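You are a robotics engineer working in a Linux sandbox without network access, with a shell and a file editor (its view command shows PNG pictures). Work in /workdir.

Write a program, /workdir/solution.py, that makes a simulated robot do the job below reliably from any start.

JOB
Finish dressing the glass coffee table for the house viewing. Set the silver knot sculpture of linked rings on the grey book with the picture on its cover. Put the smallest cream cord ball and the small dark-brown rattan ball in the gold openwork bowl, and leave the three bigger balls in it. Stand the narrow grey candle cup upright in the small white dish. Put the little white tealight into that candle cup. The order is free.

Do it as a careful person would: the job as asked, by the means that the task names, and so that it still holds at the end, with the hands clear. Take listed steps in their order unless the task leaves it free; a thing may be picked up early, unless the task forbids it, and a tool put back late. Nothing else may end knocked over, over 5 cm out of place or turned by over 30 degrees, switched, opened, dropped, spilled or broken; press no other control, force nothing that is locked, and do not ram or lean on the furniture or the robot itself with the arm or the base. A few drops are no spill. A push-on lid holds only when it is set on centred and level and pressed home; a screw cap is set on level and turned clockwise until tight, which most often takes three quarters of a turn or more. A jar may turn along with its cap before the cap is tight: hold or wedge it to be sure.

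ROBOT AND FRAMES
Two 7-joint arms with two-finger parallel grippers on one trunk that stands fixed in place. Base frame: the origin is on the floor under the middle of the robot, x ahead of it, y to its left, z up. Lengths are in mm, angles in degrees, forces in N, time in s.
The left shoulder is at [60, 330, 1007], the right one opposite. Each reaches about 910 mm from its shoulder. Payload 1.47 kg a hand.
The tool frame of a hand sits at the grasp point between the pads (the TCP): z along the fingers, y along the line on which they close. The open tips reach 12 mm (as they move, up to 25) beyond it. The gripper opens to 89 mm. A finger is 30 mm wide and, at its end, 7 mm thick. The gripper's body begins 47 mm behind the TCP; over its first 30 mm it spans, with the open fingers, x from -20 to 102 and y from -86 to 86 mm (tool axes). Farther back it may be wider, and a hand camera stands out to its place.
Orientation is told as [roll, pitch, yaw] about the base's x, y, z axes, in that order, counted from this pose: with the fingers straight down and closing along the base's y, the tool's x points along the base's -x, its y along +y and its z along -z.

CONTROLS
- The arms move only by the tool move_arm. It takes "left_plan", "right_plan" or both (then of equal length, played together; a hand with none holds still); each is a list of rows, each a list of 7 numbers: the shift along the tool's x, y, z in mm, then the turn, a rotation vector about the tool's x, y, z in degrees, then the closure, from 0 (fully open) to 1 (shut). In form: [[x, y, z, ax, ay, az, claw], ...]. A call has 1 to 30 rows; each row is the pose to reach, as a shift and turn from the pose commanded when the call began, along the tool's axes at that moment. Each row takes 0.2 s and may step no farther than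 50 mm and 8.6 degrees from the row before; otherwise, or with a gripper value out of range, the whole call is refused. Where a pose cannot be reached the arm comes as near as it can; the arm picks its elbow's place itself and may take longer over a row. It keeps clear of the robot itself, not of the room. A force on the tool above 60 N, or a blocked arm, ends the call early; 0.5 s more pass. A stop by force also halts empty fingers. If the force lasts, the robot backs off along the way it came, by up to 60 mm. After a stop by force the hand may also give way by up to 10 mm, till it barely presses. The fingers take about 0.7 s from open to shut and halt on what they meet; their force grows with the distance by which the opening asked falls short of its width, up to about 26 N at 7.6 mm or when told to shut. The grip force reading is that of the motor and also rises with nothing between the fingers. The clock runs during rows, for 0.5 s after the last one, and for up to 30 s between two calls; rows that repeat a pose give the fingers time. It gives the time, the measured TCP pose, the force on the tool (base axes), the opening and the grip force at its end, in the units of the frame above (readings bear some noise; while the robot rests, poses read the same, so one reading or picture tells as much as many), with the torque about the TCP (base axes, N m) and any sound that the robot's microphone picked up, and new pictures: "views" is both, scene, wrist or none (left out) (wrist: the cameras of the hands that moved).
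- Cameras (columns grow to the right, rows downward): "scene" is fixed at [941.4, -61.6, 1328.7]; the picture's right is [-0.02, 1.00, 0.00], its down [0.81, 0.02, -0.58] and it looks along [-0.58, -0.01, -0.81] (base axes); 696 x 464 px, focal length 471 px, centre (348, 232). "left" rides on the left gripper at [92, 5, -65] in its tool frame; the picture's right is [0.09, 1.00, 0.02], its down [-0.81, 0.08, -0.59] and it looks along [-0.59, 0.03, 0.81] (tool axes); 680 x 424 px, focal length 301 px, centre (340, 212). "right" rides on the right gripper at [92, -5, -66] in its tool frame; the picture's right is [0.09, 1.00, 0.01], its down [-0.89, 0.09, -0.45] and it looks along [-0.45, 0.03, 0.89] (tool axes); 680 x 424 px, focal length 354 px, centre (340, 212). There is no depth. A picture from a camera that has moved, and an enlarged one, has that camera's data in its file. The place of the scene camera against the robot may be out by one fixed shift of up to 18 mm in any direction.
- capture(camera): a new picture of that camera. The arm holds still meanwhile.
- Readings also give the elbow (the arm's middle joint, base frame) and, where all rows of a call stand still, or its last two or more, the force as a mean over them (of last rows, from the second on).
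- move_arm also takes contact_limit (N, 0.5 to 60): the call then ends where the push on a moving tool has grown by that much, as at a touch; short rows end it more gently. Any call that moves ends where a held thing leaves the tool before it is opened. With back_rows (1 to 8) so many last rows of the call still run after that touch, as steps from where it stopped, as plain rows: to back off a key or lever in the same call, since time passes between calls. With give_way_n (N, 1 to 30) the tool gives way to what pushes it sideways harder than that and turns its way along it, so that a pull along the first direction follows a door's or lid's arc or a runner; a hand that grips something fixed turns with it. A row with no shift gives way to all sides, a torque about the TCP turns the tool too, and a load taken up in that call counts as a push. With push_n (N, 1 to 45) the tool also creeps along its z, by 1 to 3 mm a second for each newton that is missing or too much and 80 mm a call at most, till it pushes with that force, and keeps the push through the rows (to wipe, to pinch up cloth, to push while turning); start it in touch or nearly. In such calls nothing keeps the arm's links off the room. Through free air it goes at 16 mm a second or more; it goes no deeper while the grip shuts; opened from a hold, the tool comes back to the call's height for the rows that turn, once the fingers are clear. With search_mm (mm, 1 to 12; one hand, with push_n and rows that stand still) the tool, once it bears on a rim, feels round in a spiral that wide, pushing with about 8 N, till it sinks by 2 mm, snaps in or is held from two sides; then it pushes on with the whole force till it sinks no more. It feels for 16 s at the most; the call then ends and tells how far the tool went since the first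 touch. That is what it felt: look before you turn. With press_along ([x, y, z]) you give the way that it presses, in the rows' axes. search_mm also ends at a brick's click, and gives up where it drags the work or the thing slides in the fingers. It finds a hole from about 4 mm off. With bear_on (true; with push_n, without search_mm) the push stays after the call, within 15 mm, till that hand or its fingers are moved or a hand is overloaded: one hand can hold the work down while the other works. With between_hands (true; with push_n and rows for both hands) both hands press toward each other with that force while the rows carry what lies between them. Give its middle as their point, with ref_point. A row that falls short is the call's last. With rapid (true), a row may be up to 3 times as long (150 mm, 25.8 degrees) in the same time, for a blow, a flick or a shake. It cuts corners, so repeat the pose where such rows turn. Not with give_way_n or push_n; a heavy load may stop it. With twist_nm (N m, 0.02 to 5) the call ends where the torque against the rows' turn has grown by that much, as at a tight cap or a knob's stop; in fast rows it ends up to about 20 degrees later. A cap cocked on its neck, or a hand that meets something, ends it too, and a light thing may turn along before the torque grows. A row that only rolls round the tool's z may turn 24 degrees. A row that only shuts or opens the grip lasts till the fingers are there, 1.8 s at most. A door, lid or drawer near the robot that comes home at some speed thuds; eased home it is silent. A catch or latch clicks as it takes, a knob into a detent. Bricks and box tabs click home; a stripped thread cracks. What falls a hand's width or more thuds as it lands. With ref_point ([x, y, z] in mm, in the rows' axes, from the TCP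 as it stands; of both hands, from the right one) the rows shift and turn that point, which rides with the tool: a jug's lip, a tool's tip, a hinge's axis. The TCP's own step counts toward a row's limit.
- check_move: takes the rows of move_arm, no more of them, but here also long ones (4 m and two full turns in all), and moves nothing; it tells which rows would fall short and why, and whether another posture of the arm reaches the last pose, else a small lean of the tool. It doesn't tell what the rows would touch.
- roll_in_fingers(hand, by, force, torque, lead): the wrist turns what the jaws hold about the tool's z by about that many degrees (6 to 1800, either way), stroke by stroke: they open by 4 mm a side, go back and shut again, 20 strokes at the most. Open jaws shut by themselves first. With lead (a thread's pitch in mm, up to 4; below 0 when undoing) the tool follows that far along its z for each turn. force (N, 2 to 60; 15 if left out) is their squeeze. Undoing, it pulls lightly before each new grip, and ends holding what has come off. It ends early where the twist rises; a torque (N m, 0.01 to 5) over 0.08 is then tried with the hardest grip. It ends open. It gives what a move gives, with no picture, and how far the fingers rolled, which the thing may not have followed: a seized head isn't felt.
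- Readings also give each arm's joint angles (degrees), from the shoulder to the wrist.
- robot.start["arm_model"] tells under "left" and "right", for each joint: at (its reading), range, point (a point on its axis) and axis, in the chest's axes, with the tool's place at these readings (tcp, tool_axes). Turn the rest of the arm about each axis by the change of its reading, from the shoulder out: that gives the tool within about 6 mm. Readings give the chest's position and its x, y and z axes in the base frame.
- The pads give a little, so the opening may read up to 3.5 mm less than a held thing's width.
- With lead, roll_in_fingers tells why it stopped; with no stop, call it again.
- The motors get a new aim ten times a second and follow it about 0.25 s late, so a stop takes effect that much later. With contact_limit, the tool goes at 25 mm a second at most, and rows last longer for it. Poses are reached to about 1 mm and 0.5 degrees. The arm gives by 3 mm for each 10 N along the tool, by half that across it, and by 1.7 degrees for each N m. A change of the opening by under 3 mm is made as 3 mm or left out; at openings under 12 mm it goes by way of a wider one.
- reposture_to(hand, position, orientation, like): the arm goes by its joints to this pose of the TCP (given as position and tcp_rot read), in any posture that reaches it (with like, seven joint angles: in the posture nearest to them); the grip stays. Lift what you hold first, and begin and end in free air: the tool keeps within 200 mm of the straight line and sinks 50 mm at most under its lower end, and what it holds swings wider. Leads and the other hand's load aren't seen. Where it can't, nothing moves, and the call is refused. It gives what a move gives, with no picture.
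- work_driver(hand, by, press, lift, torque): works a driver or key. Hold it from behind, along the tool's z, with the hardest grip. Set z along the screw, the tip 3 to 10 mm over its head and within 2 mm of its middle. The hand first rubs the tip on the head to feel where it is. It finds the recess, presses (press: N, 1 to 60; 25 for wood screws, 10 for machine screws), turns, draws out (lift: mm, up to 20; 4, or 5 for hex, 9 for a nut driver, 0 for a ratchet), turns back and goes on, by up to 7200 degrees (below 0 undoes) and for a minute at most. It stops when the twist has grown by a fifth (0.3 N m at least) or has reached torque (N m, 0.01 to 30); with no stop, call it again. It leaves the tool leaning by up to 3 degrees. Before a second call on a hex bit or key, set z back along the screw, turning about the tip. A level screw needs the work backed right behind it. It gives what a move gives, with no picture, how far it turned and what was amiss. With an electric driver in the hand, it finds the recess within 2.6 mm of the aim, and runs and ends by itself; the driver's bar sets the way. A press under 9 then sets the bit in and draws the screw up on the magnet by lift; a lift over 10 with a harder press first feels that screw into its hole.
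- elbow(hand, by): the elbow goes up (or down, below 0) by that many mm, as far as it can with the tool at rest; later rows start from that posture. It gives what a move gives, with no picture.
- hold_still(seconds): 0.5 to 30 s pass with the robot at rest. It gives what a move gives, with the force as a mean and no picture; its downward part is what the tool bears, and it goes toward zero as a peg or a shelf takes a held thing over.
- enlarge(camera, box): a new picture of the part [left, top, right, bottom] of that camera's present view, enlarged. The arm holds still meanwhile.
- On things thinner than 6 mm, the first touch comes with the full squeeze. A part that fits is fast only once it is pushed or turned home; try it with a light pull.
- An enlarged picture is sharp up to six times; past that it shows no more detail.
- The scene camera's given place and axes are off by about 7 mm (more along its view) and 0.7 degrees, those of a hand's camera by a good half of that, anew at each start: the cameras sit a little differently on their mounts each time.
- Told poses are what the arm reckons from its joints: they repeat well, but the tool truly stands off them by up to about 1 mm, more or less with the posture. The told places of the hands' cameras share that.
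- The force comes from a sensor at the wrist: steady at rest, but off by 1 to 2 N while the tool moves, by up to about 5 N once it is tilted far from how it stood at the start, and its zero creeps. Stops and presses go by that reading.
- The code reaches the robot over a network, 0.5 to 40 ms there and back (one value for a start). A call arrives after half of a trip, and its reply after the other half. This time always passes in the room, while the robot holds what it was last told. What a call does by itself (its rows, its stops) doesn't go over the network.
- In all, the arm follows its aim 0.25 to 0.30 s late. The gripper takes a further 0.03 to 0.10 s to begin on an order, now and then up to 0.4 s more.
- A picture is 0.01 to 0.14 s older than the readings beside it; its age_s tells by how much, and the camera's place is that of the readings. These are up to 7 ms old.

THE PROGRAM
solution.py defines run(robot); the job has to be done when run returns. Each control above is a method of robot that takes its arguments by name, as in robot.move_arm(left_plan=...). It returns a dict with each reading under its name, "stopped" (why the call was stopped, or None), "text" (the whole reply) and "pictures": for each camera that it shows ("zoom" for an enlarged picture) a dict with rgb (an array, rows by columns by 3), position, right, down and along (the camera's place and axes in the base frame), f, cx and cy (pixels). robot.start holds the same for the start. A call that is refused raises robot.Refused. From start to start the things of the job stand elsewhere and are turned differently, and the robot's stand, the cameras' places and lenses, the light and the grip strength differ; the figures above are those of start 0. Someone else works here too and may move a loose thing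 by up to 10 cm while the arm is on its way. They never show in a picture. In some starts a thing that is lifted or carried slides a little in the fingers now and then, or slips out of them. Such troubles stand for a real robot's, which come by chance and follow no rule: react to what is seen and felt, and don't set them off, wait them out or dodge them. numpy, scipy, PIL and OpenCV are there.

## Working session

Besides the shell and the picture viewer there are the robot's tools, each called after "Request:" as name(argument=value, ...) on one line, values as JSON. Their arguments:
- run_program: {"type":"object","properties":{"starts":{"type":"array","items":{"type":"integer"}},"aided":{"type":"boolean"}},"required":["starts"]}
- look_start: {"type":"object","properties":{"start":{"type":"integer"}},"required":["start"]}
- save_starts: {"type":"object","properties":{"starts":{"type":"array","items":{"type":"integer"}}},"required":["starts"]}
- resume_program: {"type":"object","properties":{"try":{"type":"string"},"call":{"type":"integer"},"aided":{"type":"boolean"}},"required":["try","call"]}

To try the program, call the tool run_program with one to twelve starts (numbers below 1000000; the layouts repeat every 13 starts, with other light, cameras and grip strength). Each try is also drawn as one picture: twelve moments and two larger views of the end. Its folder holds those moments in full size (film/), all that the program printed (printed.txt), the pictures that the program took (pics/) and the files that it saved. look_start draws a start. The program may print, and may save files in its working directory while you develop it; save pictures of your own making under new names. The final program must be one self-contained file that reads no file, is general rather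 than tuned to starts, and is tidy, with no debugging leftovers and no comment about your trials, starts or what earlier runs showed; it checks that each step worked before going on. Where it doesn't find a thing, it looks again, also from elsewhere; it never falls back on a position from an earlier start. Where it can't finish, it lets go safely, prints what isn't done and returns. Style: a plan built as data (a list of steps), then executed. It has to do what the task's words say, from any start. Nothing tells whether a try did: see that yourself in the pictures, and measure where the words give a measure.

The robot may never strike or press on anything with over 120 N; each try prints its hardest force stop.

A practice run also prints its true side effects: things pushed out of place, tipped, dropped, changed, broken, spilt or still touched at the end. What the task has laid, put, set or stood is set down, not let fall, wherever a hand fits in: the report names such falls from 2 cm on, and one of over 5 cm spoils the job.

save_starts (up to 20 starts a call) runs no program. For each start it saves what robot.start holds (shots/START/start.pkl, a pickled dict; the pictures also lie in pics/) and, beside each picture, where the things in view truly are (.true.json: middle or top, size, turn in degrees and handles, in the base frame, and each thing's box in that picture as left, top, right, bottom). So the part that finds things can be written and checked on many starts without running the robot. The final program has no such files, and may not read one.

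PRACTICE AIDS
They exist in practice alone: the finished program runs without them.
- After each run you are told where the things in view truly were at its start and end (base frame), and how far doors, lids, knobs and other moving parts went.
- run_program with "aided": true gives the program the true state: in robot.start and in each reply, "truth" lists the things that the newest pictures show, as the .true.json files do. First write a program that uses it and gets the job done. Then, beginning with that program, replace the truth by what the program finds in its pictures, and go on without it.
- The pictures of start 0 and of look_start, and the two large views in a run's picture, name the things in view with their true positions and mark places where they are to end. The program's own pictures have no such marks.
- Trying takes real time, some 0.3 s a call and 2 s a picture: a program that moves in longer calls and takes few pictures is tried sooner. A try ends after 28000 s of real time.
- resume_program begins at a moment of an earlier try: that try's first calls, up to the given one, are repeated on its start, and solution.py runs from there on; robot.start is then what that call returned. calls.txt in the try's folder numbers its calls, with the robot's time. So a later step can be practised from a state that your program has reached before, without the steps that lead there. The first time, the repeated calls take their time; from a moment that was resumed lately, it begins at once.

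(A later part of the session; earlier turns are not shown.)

Request:
run_program(starts=[224,225,226,227,228,229,230,231,232,233,234,235])

```text
start 224: the program ran to its end; ended at 401 s after 261 calls; force stops 0; side effects: none; picture: runs/038_start224/film.png
truly, at the start (base frame, mm): knot sculpture middle [510.0, -250.0, 426.0], turned -175.0 degrees; grey design book middle [486.0, -17.0, 430.0], turned -98.0 degrees; small cotton cord ball middle [686.0, -44.0, 416.0], turned 170.0 degrees; small rattan ball middle [310.0, 53.0, 415.0], turned -104.0 degrees; narrow candle cup middle [704.0, -224.0, 428.0], turned -86.0 degrees; trinket dish top [306.0, -184.0, 393.0], turned 85.0 degrees; tealight middle [718.0, -135.0, 393.0], turned -23.0 degrees; votive top [704.0, -224.0, 389.0], turned -86.0 degrees; medium cotton cord ball middle [517.0, 336.0, 460.0], turned 170.0 degrees; medium twine ball middle [447.0, 291.0, 458.0], turned 172.0 degrees; openwork bowl middle [468.0, 334.0, 455.0], turned 176.0 degrees; grey design book cover middle [488.0, -18.0, 439.0], turned to -0.0 degrees (shut 0.0, open 175.0); medium cotton cord ball middle [440.0, 374.0, 459.0], turned 178.0 degrees; black photo book cover middle [507.0, -17.0, 419.0], turned to -0.0 degrees (shut 0.0, open 175.0); black photo book middle [508.0, -17.0, 403.0], turned 82.0 degrees; glass coffee table middle [486.0, 128.0, 197.0], turned -86.0 degrees
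truly, at the end (base frame, mm): knot sculpture middle [486.0, -17.0, 481.0], turned -79.0 degrees; grey design book middle [486.0, -17.0, 430.0], turned -98.0 degrees; small cotton cord ball middle [514.0, 263.0, 475.0], turned -92.0 degrees; small rattan ball middle [385.0, 328.0, 472.0], turned -55.0 degrees; narrow candle cup middle [306.0, -184.0, 435.0], turned -27.0 degrees; trinket dish top [306.0, -184.0, 393.0], turned 85.0 degrees; tealight middle [307.0, -181.0, 414.0], turned 32.0 degrees; votive top [306.0, -184.0, 396.0], turned -27.0 degrees; medium cotton cord ball middle [441.0, 374.0, 459.0], turned 179.0 degrees; openwork bowl middle [468.0, 334.0, 455.0], turned 176.0 degrees; medium cotton cord ball middle [517.0, 337.0, 460.0], turned 172.0 degrees; medium twine ball middle [447.0, 292.0, 458.0], turned 173.0 degrees
truly, parts that move: grey design book cover turns from 0 (shut) to 175 (open) degrees: -0 at the start, -0 to -0 on the way, -0 at the end; black photo book cover turns from 0 (shut) to 175 (open) degrees: -0 at the start, -0 to -0 on the way, -0 at the end

start 225: the program ran to its end; ended at 481 s after 325 calls; force stops 0; side effects: none; picture: runs/038_start225/film.png
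truly, at the start (base frame, mm): knot sculpture middle [478.0, -313.0, 442.0], turned -2.0 degrees; grey design book middle [475.0, -87.0, 447.0], turned -83.0 degrees; small cotton cord ball middle [664.0, 42.0, 428.0], turned -91.0 degrees; openwork bowl top [460.0, 260.0, 426.0], turned -116.0 degrees; small rattan ball middle [301.0, 23.0, 428.0], turned 9.0 degrees; narrow candle cup middle [664.0, -253.0, 440.0], turned 80.0 degrees; trinket dish top [271.0, -167.0, 405.0], turned -92.0 degrees; tealight middle [674.0, -146.0, 406.0], turned 18.0 degrees; votive top [664.0, -253.0, 402.0], turned 80.0 degrees; medium twine ball middle [493.0, 225.0, 470.0], turned -119.0 degrees; grey design book cover middle [477.0, -87.0, 457.0], turned to -0.0 degrees (shut 0.0, open 175.0); openwork bowl middle [460.0, 260.0, 466.0], turned -116.0 degrees; medium cotton cord ball middle [476.0, 306.0, 472.0], turned -121.0 degrees; trinket dish middle [271.0, -167.0, 409.0], turned -92.0 degrees; medium cotton cord ball middle [414.0, 249.0, 471.0], turned -114.0 degrees; black photo book cover middle [489.0, -98.0, 435.0], turned to -0.0 degrees (shut 0.0, open 175.0)
truly, at the end (base frame, mm): knot sculpture middle [475.0, -87.0, 503.0], turned 106.0 degrees; grey design book middle [475.0, -87.0, 447.0], turned -83.0 degrees; small cotton cord ball middle [434.0, 182.0, 485.0], turned -165.0 degrees; small rattan ball middle [543.0, 276.0, 484.0], turned 68.0 degrees; narrow candle cup middle [273.0, -165.0, 447.0], turned 137.0 degrees; trinket dish top [271.0, -167.0, 405.0], turned -92.0 degrees; tealight middle [278.0, -167.0, 416.0], turned 55.0 degrees; votive top [273.0, -165.0, 409.0], turned 137.0 degrees; medium cotton cord ball middle [476.0, 306.0,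 472.0], turned -122.0 degrees; medium cotton cord ball middle [412.0, 251.0, 471.0], turned -115.0 degrees; openwork bowl middle [460.0, 260.0, 466.0], turned -116.0 degrees; medium twine ball middle [491.0, 225.0, 470.0], turned -120.0 degrees
truly, parts that move: grey design book cover turns from 0 (shut) to 175 (open) degrees: -0 at the start, -0 to -0 on the way, -0 at the end; black photo book cover turns from 0 (shut) to 175 (open) degrees: -0 at the start, -0 to -0 on the way, -0 at the end
stand the candle cup in the dish: the right arm was stopped (stopped in row 5 (right hand): the held thing left the tool; the commanded pose is now the measured one)
put the tealight into the cup: the tealight is not where it was

start 226: the program ran to its end; ended at 406 s after 262 calls; force stops 0; side effects: none; picture: runs/038_start226/film.png
truly, at the start (base frame, mm): knot sculpture middle [495.0, -246.0, 431.0], turned 1.0 degrees; grey design book middle [476.0, -49.0, 436.0], turned -85.0 degrees; small cotton cord ball middle [660.0, 50.0, 420.0], turned 174.0 degrees; openwork bowl top [452.0, 317.0, 418.0], turned -135.0 degrees; small rattan ball middle [288.0, 62.0, 419.0], turned 173.0 degrees; narrow candle cup middle [680.0, -137.0, 431.0], turned -72.0 degrees; trinket dish top [290.0, -190.0, 397.0], turned -81.0 degrees; tealight middle [688.0, -30.0, 397.0], turned 78.0 degrees; votive top [680.0, -137.0, 393.0], turned -72.0 degrees; medium twine ball middle [471.0, 273.0, 462.0], turned -138.0 degrees; grey design book cover middle [477.0, -49.0, 445.0], turned to -0.0 degrees (shut 0.0, open 175.0); medium cotton cord ball middle [483.0, 355.0, 463.0], turned -141.0 degrees; openwork bowl middle [452.0, 317.0, 458.0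], turned -135.0 degrees; black photo book cover middle [489.0, -27.0, 424.0], turned to -0.0 degrees (shut 0.0, open 175.0); medium cotton cord ball middle [404.0, 322.0, 462.0], turned -133.0 degrees
truly, at the end (base frame, mm): knot sculpture middle [475.0, -47.0, 489.0], turned 104.0 degrees; grey design book middle [476.0, -49.0, 436.0], turned -85.0 degrees; small cotton cord ball middle [417.0, 396.0, 476.0], turned -57.0 degrees; openwork bowl top [449.0, 324.0, 418.0], turned -136.0 degrees; small rattan ball middle [532.0, 311.0, 476.0], turned -145.0 degrees; narrow candle cup middle [290.0, -189.0, 438.0], turned -22.0 degrees; trinket dish top [290.0, -190.0, 397.0], turned -81.0 degrees; tealight middle [291.0, -187.0, 408.0], turned 74.0 degrees; votive top [290.0, -189.0, 400.0], turned -22.0 degrees; medium cotton cord ball middle [480.0, 360.0, 463.0], turned -142.0 degrees; medium cotton cord ball middle [399.0, 325.0, 464.0], turned -128.0 degrees; openwork bowl middle [449.0, 324.0, 458.0], turned -136.0 degrees; medium twine ball middle [467.0, 278.0, 462.0], turned -140.0 degrees
truly, parts that move: grey design book cover turns from 0 (shut) to 175 (open) degrees: -0 at the start, -0 to -0 on the way, -0 at the end; black photo book cover turns from 0 (shut) to 175 (open) degrees: -0 at the start, -0 to -0 on the way, -0 at the end

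start 227: the program ran to its end; ended at 438 s after 291 calls; force stops 0; side effects: none; picture: runs/038_start227/film.png
truly, at the start (base frame, mm): knot sculpture middle [530.0, -289.0, 448.0], turned -4.0 degrees; grey design book middle [522.0, -93.0, 453.0], turned -81.0 degrees; small cotton cord ball middle [732.0, 60.0, 436.0], turned -94.0 degrees; openwork bowl top [546.0, 297.0, 435.0], turned 70.0 degrees; small rattan ball middle [303.0, 35.0, 436.0], turned 142.0 degrees; narrow candle cup middle [724.0, -281.0, 448.0], turned -17.0 degrees; trinket dish top [311.0, -85.0, 413.0], turned -106.0 degrees; tealight middle [706.0, -184.0, 414.0], turned -161.0 degrees; votive top [724.0, -281.0, 410.0], turned -17.0 degrees; medium cotton cord ball middle [535.0, 250.0, 480.0], turned 65.0 degrees; medium cotton cord ball middle [591.0, 313.0, 479.0], turned 72.0 degrees; openwork bowl middle [546.0, 297.0, 474.0], turned 70.0 degrees; medium twine ball middle [510.0, 328.0, 478.0], turned 67.0 degrees
truly, at the end (base frame, mm): knot sculpture middle [521.0, -94.0, 505.0], turned 99.0 degrees; grey design book middle [522.0, -93.0, 453.0], turned -81.0 degrees; small cotton cord ball middle [607.0, 239.0, 495.0], turned -103.0 degrees; small rattan ball middle [466.0, 271.0, 492.0], turned -151.0 degrees; narrow candle cup middle [311.0, -86.0, 455.0], turned 23.0 degrees; trinket dish top [311.0, -85.0, 413.0], turned -106.0 degrees; tealight middle [313.0, -85.0, 425.0], turned -131.0 degrees; votive top [311.0, -86.0, 417.0], turned 23.0 degrees; medium twine ball middle [510.0, 328.0, 478.0], turned 67.0 degrees; openwork bowl middle [546.0, 297.0, 474.0], turned 70.0 degrees; medium cotton cord ball middle [591.0, 313.0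, 479.0], turned 72.0 degrees; medium cotton cord ball middle [535.0, 250.0, 480.0], turned 60.0 degrees
truly, parts that move: grey design book cover turns from 0 (shut) to 175 (open) degrees: -0 at the start, -0 to -0 on the way, -0 at the end; black photo book cover turns from 0 (shut) to 175 (open) degrees: -0 at the start, -0 to -0 on the way, -0 at the end

start 228: the program ran to its end; ended at 390 s after 259 calls; force stops 0; side effects: none; picture: runs/038_start228/film.png
truly, at the start (base frame, mm): knot sculpture middle [465.0, -263.0, 423.0], turned -7.0 degrees; grey design book middle [475.0, -64.0, 428.0], turned -93.0 degrees; small cotton cord ball middle [676.0, 67.0, 409.0], turned -96.0 degrees; openwork bowl top [498.0, 327.0, 407.0], turned 132.0 degrees; small rattan ball middle [307.0, 160.0, 408.0], turned -96.0 degrees; narrow candle cup middle [634.0, -280.0, 420.0], turned -97.0 degrees; trinket dish top [274.0, -44.0, 386.0], turned 6.0 degrees; tealight middle [640.0, -58.0, 387.0], turned -71.0 degrees; votive top [634.0, -280.0, 383.0], turned -97.0 degrees; medium cotton cord ball middle [533.0, 296.0, 451.0], turned 127.0 degrees; openwork bowl middle [498.0, 327.0, 445.0], turned 132.0 degrees; medium twine ball middle [455.0, 311.0, 449.0], turned 129.0 degrees; medium cotton cord ball middle [505.0, 373.0, 450.0], turned 134.0 degrees; grey design book cover middle [476.0, -64.0, 438.0], turned to -0.0 degrees (shut 0.0, open 175.0)
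truly, at the end (base frame, mm): knot sculpture middle [475.0, -63.0, 483.0], turned 106.0 degrees; grey design book middle [475.0, -64.0, 428.0], turned -93.0 degrees; small cotton cord ball middle [482.0, 246.0, 465.0], turned 167.0 degrees; openwork bowl top [498.0, 326.0, 407.0], turned 132.0 degrees; small rattan ball middle [572.0, 352.0, 463.0], turned -56.0 degrees; narrow candle cup middle [276.0, -42.0, 427.0], turned -56.0 degrees; trinket dish top [274.0, -44.0, 386.0], turned 6.0 degrees; tealight middle [281.0, -38.0, 406.0], turned -143.0 degrees; votive top [276.0, -42.0, 390.0], turned -56.0 degrees; medium cotton cord ball middle [505.0, 372.0, 450.0], turned 135.0 degrees; medium twine ball middle [455.0, 310.0, 449.0], turned 127.0 degrees; openwork bowl middle [498.0, 326.0, 445.0], turned 132.0 degrees; medium cotton cord ball middle [533.0, 294.0, 450.0], turned 125.0 degrees
truly, parts that move: grey design book cover turns from 0 (shut) to 175 (open) degrees: -0 at the start, -0 to -0 on the way, -0 at the end; black photo book cover turns from 0 (shut) to 175 (open) degrees: -0 at the start, -0 to -0 on the way, -0 at the end

start 229: the program ran to its end; ended at 1337 s after 885 calls; force stops 0; side effects: none; picture: runs/038_start229/film.png
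truly, at the start (base frame, mm): knot sculpture middle [534.0, -301.0, 435.0], turned 2.0 degrees; grey design book middle [510.0, -108.0, 440.0], turned -162.0 degrees; small cotton cord ball middle [712.0, -60.0, 424.0], turned -65.0 degrees; small rattan ball middle [262.0, 10.0, 423.0], turned 100.0 degrees; narrow candle cup middle [707.0, -290.0, 435.0], turned -88.0 degrees; trinket dish top [309.0, -202.0, 401.0], turned 77.0 degrees; tealight middle [724.0, -198.0, 401.0], turned 83.0 degrees; votive top [707.0, -290.0, 397.0], turned -88.0 degrees; medium cotton cord ball middle [516.0, 213.0, 466.0], turned 11.0 degrees; openwork bowl middle [480.0, 245.0, 462.0], turned 9.0 degrees; medium cotton cord ball middle [433.0, 233.0, 467.0], turned 3.0 degrees; medium twine ball middle [491.0, 292.0, 466.0], turned 5.0 degrees; grey design book cover middle [511.0, -109.0, 450.0], turned to -0.0 degrees (shut 0.0, open 175.0); black photo book cover middle [522.0, -92.0, 428.0], turned to -0.0 degrees (shut 0.0, open 175.0); black photo book middle [523.0, -94.0, 411.0], turned 9.0 degrees; glass coffee table middle [490.0, 76.0, 200.0], turned -87.0 degrees
truly, at the end (base frame, mm): knot sculpture middle [510.0, -107.0, 493.0], turned 47.0 degrees; grey design book middle [510.0, -108.0, 440.0], turned -162.0 degrees; small cotton cord ball middle [475.0, 158.0, 486.0], turned -4.0 degrees; small rattan ball middle [420.0, 305.0, 481.0], turned 116.0 degrees; narrow candle cup middle [309.0, -201.0, 442.0], turned -57.0 degrees; trinket dish top [309.0, -202.0, 401.0], turned 77.0 degrees; votive top [309.0, -201.0, 404.0], turned -57.0 degrees; medium twine ball middle [491.0, 293.0, 466.0], turned 6.0 degrees; medium cotton cord ball middle [434.0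, 233.0, 467.0], turned 3.0 degrees; openwork bowl middle [481.0, 246.0, 462.0], turned 9.0 degrees; medium cotton cord ball middle [517.0, 214.0, 467.0], turned 11.0 degrees
truly, parts that move: grey design book cover turns from 0 (shut) to 175 (open) degrees: -0 at the start, -0 to -0 on the way, -0 at the end; black photo book cover turns from 0 (shut) to 175 (open) degrees: -0 at the start, -0 to -0 on the way, -0 at the end
put the small cord ball in the bowl: the cord ball is not where it was
put the small cord ball in the bowl: the cord ball is not where it was
put the small cord ball in the bowl: the cord ball is not where it was
put the small cord ball in the bowl: the cord ball is not where it was
put the small cord ball in the bowl: the cord ball is not where it was
put the small cord ball in the bowl: the cord ball is not where it was
put the small cord ball in the bowl: the cord ball is not where it was
put the small cord ball in the bowl: the cord ball is not where it was
put the small cord ball in the bowl: the cord ball is not where it was
put the small cord ball in the bowl: the cord ball is not where it was
put the small cord ball in the bowl: the cord ball is not where it was

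start 230: the program ran to its end; ended at 546 s after 370 calls; force stops 0; side effects: none; picture: runs/038_start230/film.png
truly, at the start (base frame, mm): knot sculpture middle [394.0, -315.0, 435.0], turned 6.0 degrees; grey design book middle [486.0, -77.0, 440.0], turned 81.0 degrees; small cotton cord ball middle [656.0, 42.0, 422.0], turned -48.0 degrees; small rattan ball middle [254.0, -1.0, 421.0], turned 57.0 degrees; narrow candle cup middle [668.0, -296.0, 433.0], turned -147.0 degrees; trinket dish top [265.0, -167.0, 399.0], turned -85.0 degrees; tealight middle [665.0, -154.0, 399.0], turned 105.0 degrees; votive top [668.0, -296.0, 395.0], turned -147.0 degrees; grey design book cover middle [484.0, -76.0, 450.0], turned to -0.0 degrees (shut 0.0, open 175.0); black photo book cover middle [473.0, -93.0, 427.0], turned to -0.0 degrees (shut 0.0, open 175.0); black photo book middle [475.0, -94.0, 410.0], turned 81.0 degrees; medium cotton cord ball middle [398.0, 230.0, 466.0], turned 69.0 degrees; medium cotton cord ball middle [450.0, 298.0, 464.0], turned 77.0 degrees; openwork bowl middle [406.0, 278.0, 460.0], turned 75.0 degrees; glass coffee table middle [436.0, 74.0, 201.0], turned -84.0 degrees
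truly, at the end (base frame, mm): knot sculpture middle [486.0, -77.0, 495.0], turned 101.0 degrees; grey design book middle [486.0, -77.0, 440.0], turned 81.0 degrees; small cotton cord ball middle [417.0, 366.0, 479.0], turned 54.0 degrees; small rattan ball middle [470.0, 233.0, 478.0], turned 85.0 degrees; narrow candle cup middle [266.0, -166.0, 441.0], turned -124.0 degrees; trinket dish top [265.0, -167.0, 399.0], turned -85.0 degrees; tealight middle [264.0, -162.0, 410.0], turned 106.0 degrees; votive top [266.0, -166.0, 402.0], turned -124.0 degrees; medium twine ball middle [367.0, 313.0, 464.0], turned 70.0 degrees; medium cotton cord ball middle [450.0, 303.0, 464.0], turned 75.0 degrees; openwork bowl middle [405.0, 285.0, 460.0], turned 74.0 degrees; medium cotton cord ball middle [397.0, 236.0, 466.0], turned 69.0 degrees
truly, parts that move: grey design book cover turns from 0 (shut) to 175 (open) degrees: -0 at the start, -0 to -0 on the way, -0 at the end; black photo book cover turns from 0 (shut) to 175 (open) degrees: -0 at the start, -0 to -0 on the way, -0 at the end
stand the candle cup in the dish: the right arm was stopped (stopped in row 5 (right hand): the held thing left the tool; the commanded pose is now the measured one)
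stand the candle cup in the dish: the candle cup is not where it was

start 231: the program ran to its end; ended at 445 s after 292 calls; force stops 0; side effects: none; picture: runs/038_start231/film.png
truly, at the start (base frame, mm): knot sculpture middle [560.0, -289.0, 432.0], turned -143.0 degrees; grey design book middle [508.0, -83.0, 437.0], turned -168.0 degrees; small cotton cord ball middle [701.0, 24.0, 422.0], turned 62.0 degrees; small rattan ball middle [308.0, 2.0, 421.0], turned 167.0 degrees; narrow candle cup middle [738.0, -150.0, 434.0], turned -143.0 degrees; trinket dish top [333.0, -179.0, 399.0], turned -121.0 degrees; tealight middle [705.0, -60.0, 399.0], turned -1.0 degrees; votive top [738.0, -150.0, 395.0], turned -143.0 degrees; grey design book cover middle [509.0, -85.0, 446.0], turned to -0.0 degrees (shut 0.0, open 175.0); black photo book cover middle [522.0, -89.0, 425.0], turned to -0.0 degrees (shut 0.0, open 175.0); trinket dish middle [333.0, -179.0, 402.0], turned -121.0 degrees; black photo book middle [522.0, -87.0, 409.0], turned -166.0 degrees; medium cotton cord ball middle [490.0, 278.0, 466.0], turned 174.0 degrees; medium twine ball middle [423.0, 228.0, 465.0], turned 176.0 degrees
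truly, at the end (base frame, mm): knot sculpture middle [509.0, -83.0, 488.0], turned -138.0 degrees; grey design book middle [508.0, -83.0, 437.0], turned -168.0 degrees; small cotton cord ball middle [356.0, 262.0, 481.0], turned 102.0 degrees; small rattan ball middle [490.0, 207.0, 478.0], turned 160.0 degrees; narrow candle cup middle [333.0, -178.0, 441.0], turned -143.0 degrees; trinket dish top [333.0, -179.0, 399.0], turned -121.0 degrees; votive top [333.0, -178.0, 402.0], turned -143.0 degrees; medium cotton cord ball middle [408.0, 313.0, 466.0], turned -178.0 degrees; medium cotton cord ball middle [488.0, 279.0, 466.0], turned 172.0 degrees; openwork bowl middle [439.0, 273.0, 461.0], turned -180.0 degrees; medium twine ball middle [421.0, 229.0, 464.0], turned 178.0 degrees
truly, parts that move: grey design book cover turns from 0 (shut) to 175 (open) degrees: -0 at the start, -0 to -0 on the way, -0 at the end; black photo book cover turns from 0 (shut) to 175 (open) degrees: -0 at the start, -0 to -0 on the way, -0 at the end

start 232: the program ran to its end; ended at 438 s after 297 calls; force stops 0; side effects: none; picture: runs/038_start232/film.png
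truly, at the start (base frame, mm): knot sculpture middle [496.0, -241.0, 436.0], turned 0.0 degrees; grey design book middle [478.0, -40.0, 441.0], turned -97.0 degrees; small cotton cord ball middle [683.0, 92.0, 423.0], turned -36.0 degrees; small rattan ball middle [260.0, 49.0, 422.0], turned 114.0 degrees; narrow candle cup middle [670.0, -236.0, 434.0], turned -90.0 degrees; trinket dish top [267.0, -94.0, 399.0], turned -179.0 degrees; tealight middle [683.0, -21.0, 400.0], turned 153.0 degrees; votive top [670.0, -236.0, 396.0], turned -90.0 degrees; grey design book cover middle [480.0, -40.0, 450.0], turned to -0.0 degrees (shut 0.0, open 175.0); medium cotton cord ball middle [485.0, 312.0, 465.0], turned 4.0 degrees; black photo book cover middle [485.0, -21.0, 428.0], turned to -0.0 degrees (shut 0.0, open 175.0)
truly, at the end (base frame, mm): knot sculpture middle [480.0, -41.0, 495.0], turned 112.0 degrees; grey design book middle [478.0, -40.0, 441.0], turned -97.0 degrees; small cotton cord ball middle [426.0, 271.0, 479.0], turned -127.0 degrees; openwork bowl top [453.0, 348.0, 421.0], turned 2.0 degrees; small rattan ball middle [533.0, 363.0, 478.0], turned 175.0 degrees; narrow candle cup middle [268.0, -92.0, 441.0], turned -55.0 degrees; trinket dish top [267.0, -94.0, 399.0], turned -179.0 degrees; tealight middle [266.0, -88.0, 411.0], turned 173.0 degrees; votive top [268.0, -92.0, 403.0], turned -55.0 degrees; medium twine ball middle [469.0, 392.0, 464.0], turned -2.0 degrees; medium cotton cord ball middle [404.0, 341.0, 466.0], turned -10.0 degrees; openwork bowl middle [453.0, 348.0, 460.0], turned 2.0 degrees; medium cotton cord ball middle [485.0, 312.0, 465.0], turned 5.0 degrees
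truly, parts that move: grey design book cover turns from 0 (shut) to 175 (open) degrees: -0 at the start, -0 to -0 on the way, -0 at the end; black photo book cover turns from 0 (shut) to 175 (open) degrees: -0 at the start, -0 to -0 on the way, -0 at the end
stand the candle cup in the dish: the right arm was stopped (stopped in row 5 (right hand): the held thing left the tool; the commanded pose is now the measured one)

start 233: the program ran to its end; ended at 418 s after 263 calls; force stops 0; side effects: none; picture: runs/038_start233/film.png
truly, at the start (base frame, mm): knot sculpture middle [470.0, -206.0, 425.0], turned 167.0 degrees; grey design book middle [501.0, 17.0, 430.0], turned -95.0 degrees; small cotton cord ball middle [681.0, 104.0, 415.0], turned -95.0 degrees; small rattan ball middle [303.0, 185.0, 414.0], turned -94.0 degrees; narrow candle cup middle [667.0, -218.0, 426.0], turned -31.0 degrees; trinket dish top [273.0, 39.0, 392.0], turned 162.0 degrees; tealight middle [666.0, 17.0, 392.0], turned 126.0 degrees; votive top [667.0, -218.0, 388.0], turned -31.0 degrees; medium cotton cord ball middle [496.0, 299.0, 459.0], turned 90.0 degrees; medium cotton cord ball middle [521.0, 382.0, 458.0], turned 98.0 degrees; openwork bowl middle [486.0, 348.0, 454.0], turned 96.0 degrees; medium twine ball middle [440.0, 361.0, 457.0], turned 92.0 degrees; grey design book cover middle [503.0, 17.0, 439.0], turned to -0.0 degrees (shut 0.0, open 175.0); black photo book cover middle [488.0, 1.0, 418.0], turned to -0.0 degrees (shut 0.0, open 175.0)
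truly, at the end (base frame, mm): knot sculpture middle [500.0, 17.0, 482.0], turned 114.0 degrees; grey design book middle [501.0, 17.0, 430.0], turned -95.0 degrees; small cotton cord ball middle [467.0, 429.0, 472.0], turned 24.0 degrees; small rattan ball middle [566.0, 326.0, 471.0], turned -8.0 degrees; narrow candle cup middle [274.0, 39.0, 434.0], turned 16.0 degrees; trinket dish top [273.0, 39.0, 392.0], turned 162.0 degrees; votive top [274.0, 39.0, 395.0], turned 16.0 degrees; medium twine ball middle [440.0, 361.0, 457.0], turned 92.0 degrees; medium cotton cord ball middle [521.0, 382.0, 458.0], turned 97.0 degrees; openwork bowl middle [486.0, 348.0, 454.0], turned 96.0 degrees; medium cotton cord ball middle [496.0, 300.0, 459.0], turned 91.0 degrees
truly, parts that move: grey design book cover turns from 0 (shut) to 175 (open) degrees: -0 at the start, -0 to -0 on the way, -0 at the end; black photo book cover turns from 0 (shut) to 175 (open) degrees: -0 at the start, -0 to -0 on the way, -0 at the end

start 234: the program ran to its end; ended at 353 s after 227 calls; force stops 0; side effects: none; picture: runs/038_start234/film.png
truly, at the start (base frame, mm): knot sculpture middle [464.0, 248.0, 427.0], turned 180.0 degrees; grey design book middle [465.0, 34.0, 431.0], turned -91.0 degrees; small cotton cord ball middle [282.0, -62.0, 415.0], turned 100.0 degrees; small rattan ball middle [667.0, -151.0, 414.0], turned 90.0 degrees; narrow candle cup middle [280.0, 156.0, 426.0], turned -166.0 degrees; trinket dish top [684.0, 161.0, 391.0], turned -170.0 degrees; tealight middle [313.0, 49.0, 391.0], turned -97.0 degrees; votive top [280.0, 156.0, 387.0], turned -166.0 degrees; medium cotton cord ball middle [540.0, -285.0, 460.0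], turned -162.0 degrees; openwork bowl middle [497.0, -310.0, 454.0], turned -156.0 degrees; medium cotton cord ball middle [452.0, -287.0, 459.0], turned -154.0 degrees; medium twine ball middle [498.0, -359.0, 458.0], turned -159.0 degrees; grey design book cover middle [466.0, 34.0, 441.0], turned to -0.0 degrees (shut 0.0, open 175.0); glass coffee table middle [489.0, -122.0, 194.0], turned 90.0 degrees; black photo book cover middle [476.0, 26.0, 419.0], turned to -0.0 degrees (shut 0.0, open 175.0)
truly, at the end (base frame, mm): knot sculpture middle [465.0, 35.0, 486.0], turned -122.0 degrees; grey design book middle [465.0, 34.0, 431.0], turned -91.0 degrees; small cotton cord ball middle [494.0, -223.0, 476.0], turned 138.0 degrees; small rattan ball middle [570.0, -351.0, 471.0], turned 61.0 degrees; narrow candle cup middle [683.0, 160.0, 434.0], turned -87.0 degrees; medium twine ball middle [496.0, -358.0, 458.0], turned -157.0 degrees; medium cotton cord ball middle [451.0, -285.0, 459.0], turned -153.0 degrees; openwork bowl middle [497.0, -309.0, 454.0], turned -156.0 degrees; medium cotton cord ball middle [539.0, -283.0, 459.0], turned -174.0 degrees
truly, parts that move: grey design book cover turns from 0 (shut) to 175 (open) degrees: -0 at the start, -0 to -0 on the way, -0 at the end; black photo book cover turns from 0 (shut) to 175 (open) degrees: -0 at the start, -0 to -0 on the way, -0 at the end

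start 235: the program ran to its end; ended at 398 s after 260 calls; force stops 0; side effects: none; picture: runs/038_start235/film.png
truly, at the start (base frame, mm): knot sculpture middle [453.0, -276.0, 430.0], turned -4.0 degrees; grey design book middle [450.0, -72.0, 435.0], turned -91.0 degrees; small cotton cord ball middle [671.0, 169.0, 419.0], turned 1.0 degrees; small rattan ball middle [276.0, 2.0, 418.0], turned -86.0 degrees; narrow candle cup middle [624.0, -176.0, 430.0], turned 69.0 degrees; trinket dish top [260.0, -128.0, 395.0], turned -94.0 degrees; tealight middle [667.0, -33.0, 396.0], turned 32.0 degrees; votive top [624.0, -176.0, 392.0], turned 69.0 degrees; medium cotton cord ball middle [456.0, 246.0, 463.0], turned 73.0 degrees; medium cotton cord ball middle [504.0, 318.0, 462.0], turned 81.0 degrees; openwork bowl middle [461.0, 295.0, 458.0], turned 79.0 degrees; medium twine ball middle [420.0, 321.0, 462.0], turned 75.0 degrees; grey design book cover middle [452.0, -72.0, 444.0], turned to -0.0 degrees (shut 0.0, open 175.0); glass coffee table middle [452.0, 90.0, 201.0], turned -94.0 degrees
truly, at the end (base frame, mm): knot sculpture middle [449.0, -72.0, 488.0], turned 109.0 degrees; grey design book middle [450.0, -72.0, 435.0], turned -91.0 degrees; small cotton cord ball middle [466.0, 380.0, 476.0], turned 90.0 degrees; small rattan ball middle [532.0, 250.0, 475.0], turned -70.0 degrees; narrow candle cup middle [262.0, -128.0, 438.0], turned 100.0 degrees; trinket dish top [260.0, -128.0, 395.0], turned -94.0 degrees; votive top [262.0, -128.0, 399.0], turned 100.0 degrees; medium twine ball middle [421.0, 322.0, 462.0], turned 76.0 degrees; medium cotton cord ball middle [505.0, 319.0, 462.0], turned 81.0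 degrees; openwork bowl middle [462.0, 296.0, 458.0], turned 79.0 degrees; medium cotton cord ball middle [458.0, 247.0, 463.0], turned 73.0 degrees
truly, parts that move: grey design book cover turns from 0 (shut) to 175 (open) degrees: -0 at the start, -0 to -0 on the way, -0 at the end; black photo book cover turns from 0 (shut) to 175 (open) degrees: -0 at the start, -0 to -0 on the way, -0 at the end
```

```bash
cd /workdir && cat src/30_find.py | head -190; cat dev/wrap.py; sed -n 60,130p runs/038_start229/calls.txt | cut -c1-110
```

```text
# ---------------------------------------------------------------- finding things

def support(views, thing, places, slack, samples=1000):
    """How well edges follow the thing's outline to within the slack, were it at each of the places (1 at best)."""
    shape = thing.kind.shape.thinned(samples)
    offsets, tangents, facing = (v @ thing.axes.T for v in (thing.scale * shape.points, shape.tangents, shape.facing))
    extent = np.linalg.norm(offsets, axis=1).max() + np.abs(shape.radii).max()
    total, count = np.zeros(len(places)), np.zeros(len(places))
    for view in views:
        depth = np.maximum((places - view.eye) @ view.axes[:, 2], 1.0)[:, None]
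        beyond_border = np.abs(view.project(places) - view.middle) - view.middle
        rows = np.flatnonzero((beyond_border < extent * view.focal / depth).all(1))
        if not len(rows):
            continue
        wanted = slack * view.pixels_per_mm(places[rows].mean(0))
        edges = view.edges(min((1, 2, 3, 5, 8), key=lambda blur: abs(blur - wanted)))
        for part in np.array_split(rows, len(rows) * len(offsets) // 20000 + 1):
            pixels, normals = view.outline(places[part, None] + offsets, tangents, shape.radii * thing.scale[1])
            cells = view.cells(pixels)
            seen = view.clear[cells] & ((view.eye - places[part]) @ facing.T >= (offsets * facing).sum(1))
            edge, nx, ny = edges[cells], normals[..., 0], normals[..., 1]
            total[part] += ((edge[..., 0] * (nx * nx - ny * ny) + edge[..., 1] * (2 * nx * ny)) * seen).sum(1)
            count[part] += seen.sum(1)
    return total / np.maximum(count, len(offsets) * views[0].share * (0.7 + 0.3 * len(views)))


def freedom(level=10.0, height=5.0, tilt=0.0, yaw=0.0, size=0.0, stretch=0.0):
    """How far a fit may change a thing, in the order of Thing.varied."""
    return np.array([level, level, height, tilt, tilt, yaw, size, stretch, stretch, stretch])


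def refine(views, thing, limits, reach=5.0):
    """Pull the thing's outline onto the nearest edges."""
    free = np.flatnonzero(limits)
    stiffness = np.diag(1.0 / limits[free] ** 2)
    change = np.zeros(len(limits))
    views = [view for view in views if view.shown(thing)]
    for within in np.geomspace(reach, 1.5, 7):
        now = thing.varied(change)
        nudged = [thing.varied(change + 0.2 * np.eye(len(limits))[k]) for k in free]
        curvature, pull = stiffness.copy(), -stiffness @ change[free]
        for view in views:
            pixels, normals = now.outline(view)
            shift, trust = view.nearest_edges(pixels, normals, max(1.5, within * view.pixels_per_mm(now.place)))
            slopes = np.column_stack([((other.outline(view)[0] - pixels) * normals).sum(1) / 0.2 for other in nudged])
            weighted = slopes * (0.5 * trust * now.faces(view))[:, None]
            curvature += weighted.T @ slopes
            pull += weighted.T @ shift
        change[free] += np.linalg.solve(curvature, pull)
    return thing.varied(change)


def scored(views, thing):
    return replace(thing, score=float(support(views, thing, thing.place[None], 1.0)[0]))


def polish(views, thing, limits):
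    """Try places, yaws and sizes close by as well, since the nearest edges may be those of a texture or a gleam."""
    best = thing
    for step in (2.0, 1.0):
        places = grid(best.place, 2 * step, step, step * np.arange(-1, 2) if limits[2] else [0.0])
        yaws, sizes = (1.3 * step * np.arange(-1, 2) if limits[k] else [0.0] for k in (5, 6))
        variants = [best.varied(np.r_[np.zeros(5), yaw, size, np.zeros(3)]) for yaw in yaws for size in sizes]
        scores = np.array([support(views, variant, places, 0.6 * step, 130) for variant in variants])
        variant, place = np.unravel_index(scores.argmax(), scores.shape)
        best = replace(variants[variant], place=places[place])
    return max(thing, scored(views, refine(views, best, limits, 1.5)), key=lambda fit: fit.score)


def grid(centre, reach, step, heights=(0.0,)):
    reach = np.broadcast_to(reach, 2)
    xs, ys = (step * np.arange(-(r // step), r // step + 1) for r in reach)
    return np.stack(np.meshgrid(xs, ys, heights), -1).reshape(-1, 3) + centre


def search(views, like, places, limits, tries=5):
    """The best fits, best first, of a thing like this one at any of the places."""
    kind = like.kind
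    attitudes = [turn("z", like.yaw + yaw) for yaw in kind.yaws if len(views) > 1 or abs(wrapped(yaw)) <= 20]
    if not len(places):
        return []
    posed = [replace(like, axes=axes) for axes in attitudes]
    rough = np.array([support(views, thing, places, 0.55 * kind.step, 16) for thing in posed])
    promising = rough >= np.sort(rough, axis=None)[-min(rough.size, 300 + rough.size // 30)]
    scores = np.full(rough.shape, -1.0)
    for thing, row, picks in zip(posed, scores, promising):
        if picks.any():
            row[picks] = support(views, thing, places[picks], 0.45 * kind.step, 90)
    fits = []
    while len(fits) < tries and scores.max() > 0:
        attitude, index = np.unravel_index(scores.argmax(), scores.shape)
        fits.append(scored(views, refine(views, replace(posed[attitude], place=places[index]), limits, kind.step)))
        alike = [np.trace(axes.T @ attitudes[attitude]) > 2.8 for axes in attitudes]
        scores[np.ix_(alike, np.linalg.norm(places - places[index], axis=1) < 2.6 * kind.step)] = -1.0
    return sorted(fits, key=lambda fit: -fit.score)


def outside(places, things, margin=0.0):
    for thing in things:
        places = places[thing.gap(places) > margin]
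    return places


def surface_look(views, ball):
    """How rough a ball's face is all over and in all directions, and how brown it is."""
    looks = []
    for view in views:
        rim, _ = ball.outline(view)
        patch = rim.mean(0) + (rim - rim.mean(0)) * np.array([0.3, 0.55, 0.75])[:, None, None]
        cells = view.cells(patch.reshape(-1, 2))
        seen = view.clear[cells]
        if seen.mean() > 0.5:
            blur = 0.6 * view.pixels_per_mm(ball.place)
            brightness = cv2.GaussianBlur(view.tones[..., 0], (0, 0), blur)
            grain = np.sqrt(np.abs(cv2.cornerMinEigenVal(brightness, int(8 * blur) + 2))) * blur
            looks.append([np.percentile(grain[cells][seen], 25), np.median(view.tones[cells][seen, 1])])
    return np.median(looks, axis=0) if looks else np.zeros(2)


def find_book(views, cloud):
    """The lettering on the cover is the densest level patch of features at a coffee table's height."""
    cloud = cloud[cloud[:, 2] > 300]
    for _ in range(3):
        if len(cloud) < 5:
            break
        near = (np.abs(cloud[:, None] - cloud[None]) < [100, 100, 3]).all(2)
        patch = near[near.sum(1).argmax()]
        centre = np.median(cloud[patch], axis=0)
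        fits = search(views, Thing(BOOK, centre), grid(centre, 120, BOOK.step), freedom(yaw=8, size=6, stretch=3))
        if fits and fits[0].score >= BOOK.enough:
            return fits[0]
        cloud = cloud[~patch]
    return None


# ================= development wrapper (not part of the final program)
import time as _time, pickle as _pickle, traceback as _tb
np.set_printoptions(precision=1, suppress=True, linewidth=200)
_NAMES={'grey book':'grey design book','black book':'black photo book','bowl':'openwork bowl','dish':'trinket dish','candle cup':'narrow candle cup','knot':'knot sculpture','tealight':'tealight','rattan ball':'small rattan ball','cord ball':'small cotton cord ball'}
_S=dict(n=0,t=0,truth={},log=None,views=[])
def _log(*a):
    if _S['log'] is None: _S['log']=open('log.txt','w')
    print('%3d %5.1f'%(_S['n'],_S['t']),*a,file=_S['log'],flush=True)
def _err(th):
    if th is None: return 'None'
    t=_S['truth'].get(_NAMES.get(th.kind.name)); s='%s %s s%.2f k%.3f'%(th.kind.name,th.place,th.score,th.scale[0])
    if th.tilt>0.5: s+=' tilt%.0f'%th.tilt
    if t:
        c=np.array(t.get('centre',t.get('top'))); s+=' ERR %s'%(th.middle-c)
        if th.kind.boxy: s+=' yaw %.0f'%wrapped(th.yaw-t['yaw'])
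        if t.get('tilt') and th.kind not in SMALL_BALLS: s+=' truetilt %s'%t['tilt']
    return s
class _Spy:
    def __init__(s,r): s._r=r; s.start=r.start; s.Refused=r.Refused; s._note(r.start)
    def _note(s,r):
        for x in r.get('truth') or []:
            if 'centre' not in x and x['name'] in _S['truth']: continue
            old=_S['truth'].get(x['name'])
            if old and 'centre' in old and 'centre' in x and x['name']!='medium cotton cord ball' and x['name']!=_S.get('held'):
                d=np.subtract(x['centre'],old['centre'])
                if np.linalg.norm(d)>2.5: _log('      TRUTH moved',x['name'],d,'->',x['centre'],x.get('tilt'))
            _S['truth'][x['name']]=x
            if x['name']==_S.get('held') and 'centre' in x and 'left_position' in r:
                h=_S['arm']; R=turn('xyz',r[h+'_tcp_rot'])@FINGERS_DOWN; c=np.r_[(np.array(x['centre'])-r[h+'_position'])@R,x['tilt']/2*('ball' not in x['name'])]
                if _S['inhand'] is None: _S['inhand']=c
                if np.linalg.norm(c-_S['inhand'])>2.5: _log('      TRUTH slid',x['name'],(c-_S['inhand'])[:3],'tilt',x['tilt'],'at',x['centre'],'w',r[h+'_width']); _S['inhand']=c
    def __getattr__(s,name):
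        f=getattr(s._r,name)
        def call(**k):
            try: r=f(**k)
            except s.Refused as e: _log('REFUSED',name,str(e)[:200]); raise
            _S['n']+=1; _S['t']=r.get('t',_S['t']); s._note(r)
            for h in HANDS:
                if h+'_plan' in k or k.get('hand')==h:
                    if h+'_position' in r:
                        a=Arm(s._r,h); a.reading=r
                        with open('joints.txt','a') as fj: _print(_S['n'],name[:4],h[0],_ang(a,a.pose),'J',np.round(r[h+'_joint angles']).astype(int).tolist(),'E',np.round(r[h+'_elbow']).astype(int).tolist(),file=fj)
            if r.get('stopped'): _log('  stop:',r['stopped'][:110],*[(r[h+'_position'],r[h+'_contact_force']) for h in HANDS if h+'_plan' in k])
            for key in r:
                if 'reach' in key or 'sound' in key or 'heard' in key: _log('  !!',key,str(r[key])[-200:])
            return r
        return call
def _after(cls,name,fn,before=None):
    f=getattr(cls,name)
    def g(self,*a,**k):
        t0=_time.process_time()
        if before: before(self,*a)
        r=f(self,*a,**k); fn(self,r,_time.process_time()-t0,*a); return r
    setattr(cls,name,g)
def _ang(arm,p): return '%s spin%.0f lean%s spare%.0f'%(p.position,arm.spin(p),Rotation.from_matrix(p.axes@FINGERS_DOWN).as_euler('ZYX',degrees=True)[1:].round(),arm.spare_reach(p))
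_after(Room,'best_fit',lambda s,r,dt,like,views,places:_log('    fit',like.kind.name if r is None else '',len(views),'v',len(places),'p %.1fs'%dt,_err(r)))
_after(Room,'take_stock',lambda s,r,dt,*a:_log('stock %.1fs table %.1f'%(dt,s.table),_S['truth'].get('openwork bowl',{}).get('foot_top_z'),_err(s.things.get(BOOK))))
_after(Job,'choose',lambda s,r,dt,step:_log('CHOOSE %.1fs'%dt,step.thing.name,r[0].hand,_ang(r[0],r[1].pose),'cost %.1f'%r[1].cost,r[2] and r[2].places))
def _picked(s,r,dt,arm,kind,hold):
    _S['held']=_NAMES[kind.name]; _log('  picked w',arm.opening,'/%.1f'%hold.width,arm.reading[arm.hand+'_finger_force'],_err(arm.held)); _S['arm']=arm.hand; _S['inhand']=None
_after(Job,'pick_up',_picked)
def _opening(arm,o):
    if _S.get('held') and _S['arm']==arm.hand:
        t=_S['truth'].get(_S.get('held'),{}); _log('  RELEASE',_ang(arm,arm.pose),'w',arm.opening,t.get('centre'),t.get('tilt')); _S['held']=None
_after(Arm,'set_opening',lambda *a:None,_opening)
_after(Job,'carry',lambda s,r,dt,arm,hold,step,station:_log('  rest',r.position,'station' if station else ''))
_after(Job,'confirm',lambda s,r,dt,kind,view:r or _log('  UNCONFIRMED',kind.name,'shown %.2f'%view.shown(s.room[kind])))
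_vinit=View.__init__
def _vi(self,picture,hand,pose,opening,mount):
    _vinit(self,picture,hand,pose,opening,mount); self.n=_S['n']
    _S['views'].append(dict(n=_S['n'],picture={k:v for k,v in picture.items() if k!='rgb'},hand=hand,pose=tuple(pose),opening=opening,mount=mount,truth=dict(_S['truth']),held=_S.get('held')))
View.__init__=_vi
_print=print
def print(*a,**k):
    if 'file' not in k: _log('PRINT',*a)
    _print(*a,**k)
_run=run
def run(robot):
    try: _run(_Spy(robot))
    except Exception: _log(_tb.format_exc()); raise
    finally:
        _pickle.dump(_S['views'],open('views.pkl','wb'))
        _log('END cpu %.0f'%_time.process_time())
60 107.7 s move_arm
61 108.7 s hold_still
62 108.7 s capture
63 110.6 s move_arm
64 112.6 s move_arm
65 115.5 s move_arm
66 116.5 s hold_still
67 116.5 s capture
68 119.4 s move_arm
69 120.4 s hold_still
70 123.4 s move_arm
71 126.1 s move_arm
72 127.3 s move_arm
73 128.9 s move_arm
74 130.0 s move_arm
75 131.6 s move_arm
76 132.6 s hold_still
77 132.7 s capture
78 135.4 s move_arm
79 136.5 s hold_still
80 136.5 s capture
81 139.3 s move_arm
82 140.3 s hold_still
83 140.3 s capture
84 142.5 s move_arm
85 144.1 s reposture_to
86 147.3 s move_arm
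87 148.3 s hold_still
88 148.4 s capture
89 151.3 s move_arm
90 152.3 s hold_still
91 152.3 s capture
92 155.3 s move_arm
93 156.3 s hold_still
94 156.3 s capture
95 159.1 s move_arm
96 160.1 s hold_still
97 160.2 s capture
98 162.1 s move_arm
99 165.0 s reposture_to
100 168.7 s move_arm
101 169.8 s hold_still
102 169.8 s capture
103 172.6 s move_arm
104 173.6 s hold_still
105 173.6 s capture
106 176.4 s move_arm
107 177.4 s hold_still
108 177.5 s capture
109 178.9 s move_arm
110 180.9 s reposture_to
111 184.1 s move_arm
112 185.1 s hold_still
113 185.1 s capture
114 188.4 s move_arm
115 189.4 s hold_still
116 189.4 s capture
117 192.4 s move_arm
118 193.4 s hold_still
119 193.4 s capture
120 196.4 s move_arm
121 197.4 s hold_still
122 197.4 s capture
123 199.2 s move_arm
124 202.7 s reposture_to
125 206.4 s move_arm
126 207.5 s hold_still
127 207.5 s capture
128 210.4 s move_arm
129 211.5 s hold_still
130 211.5 s capture
```

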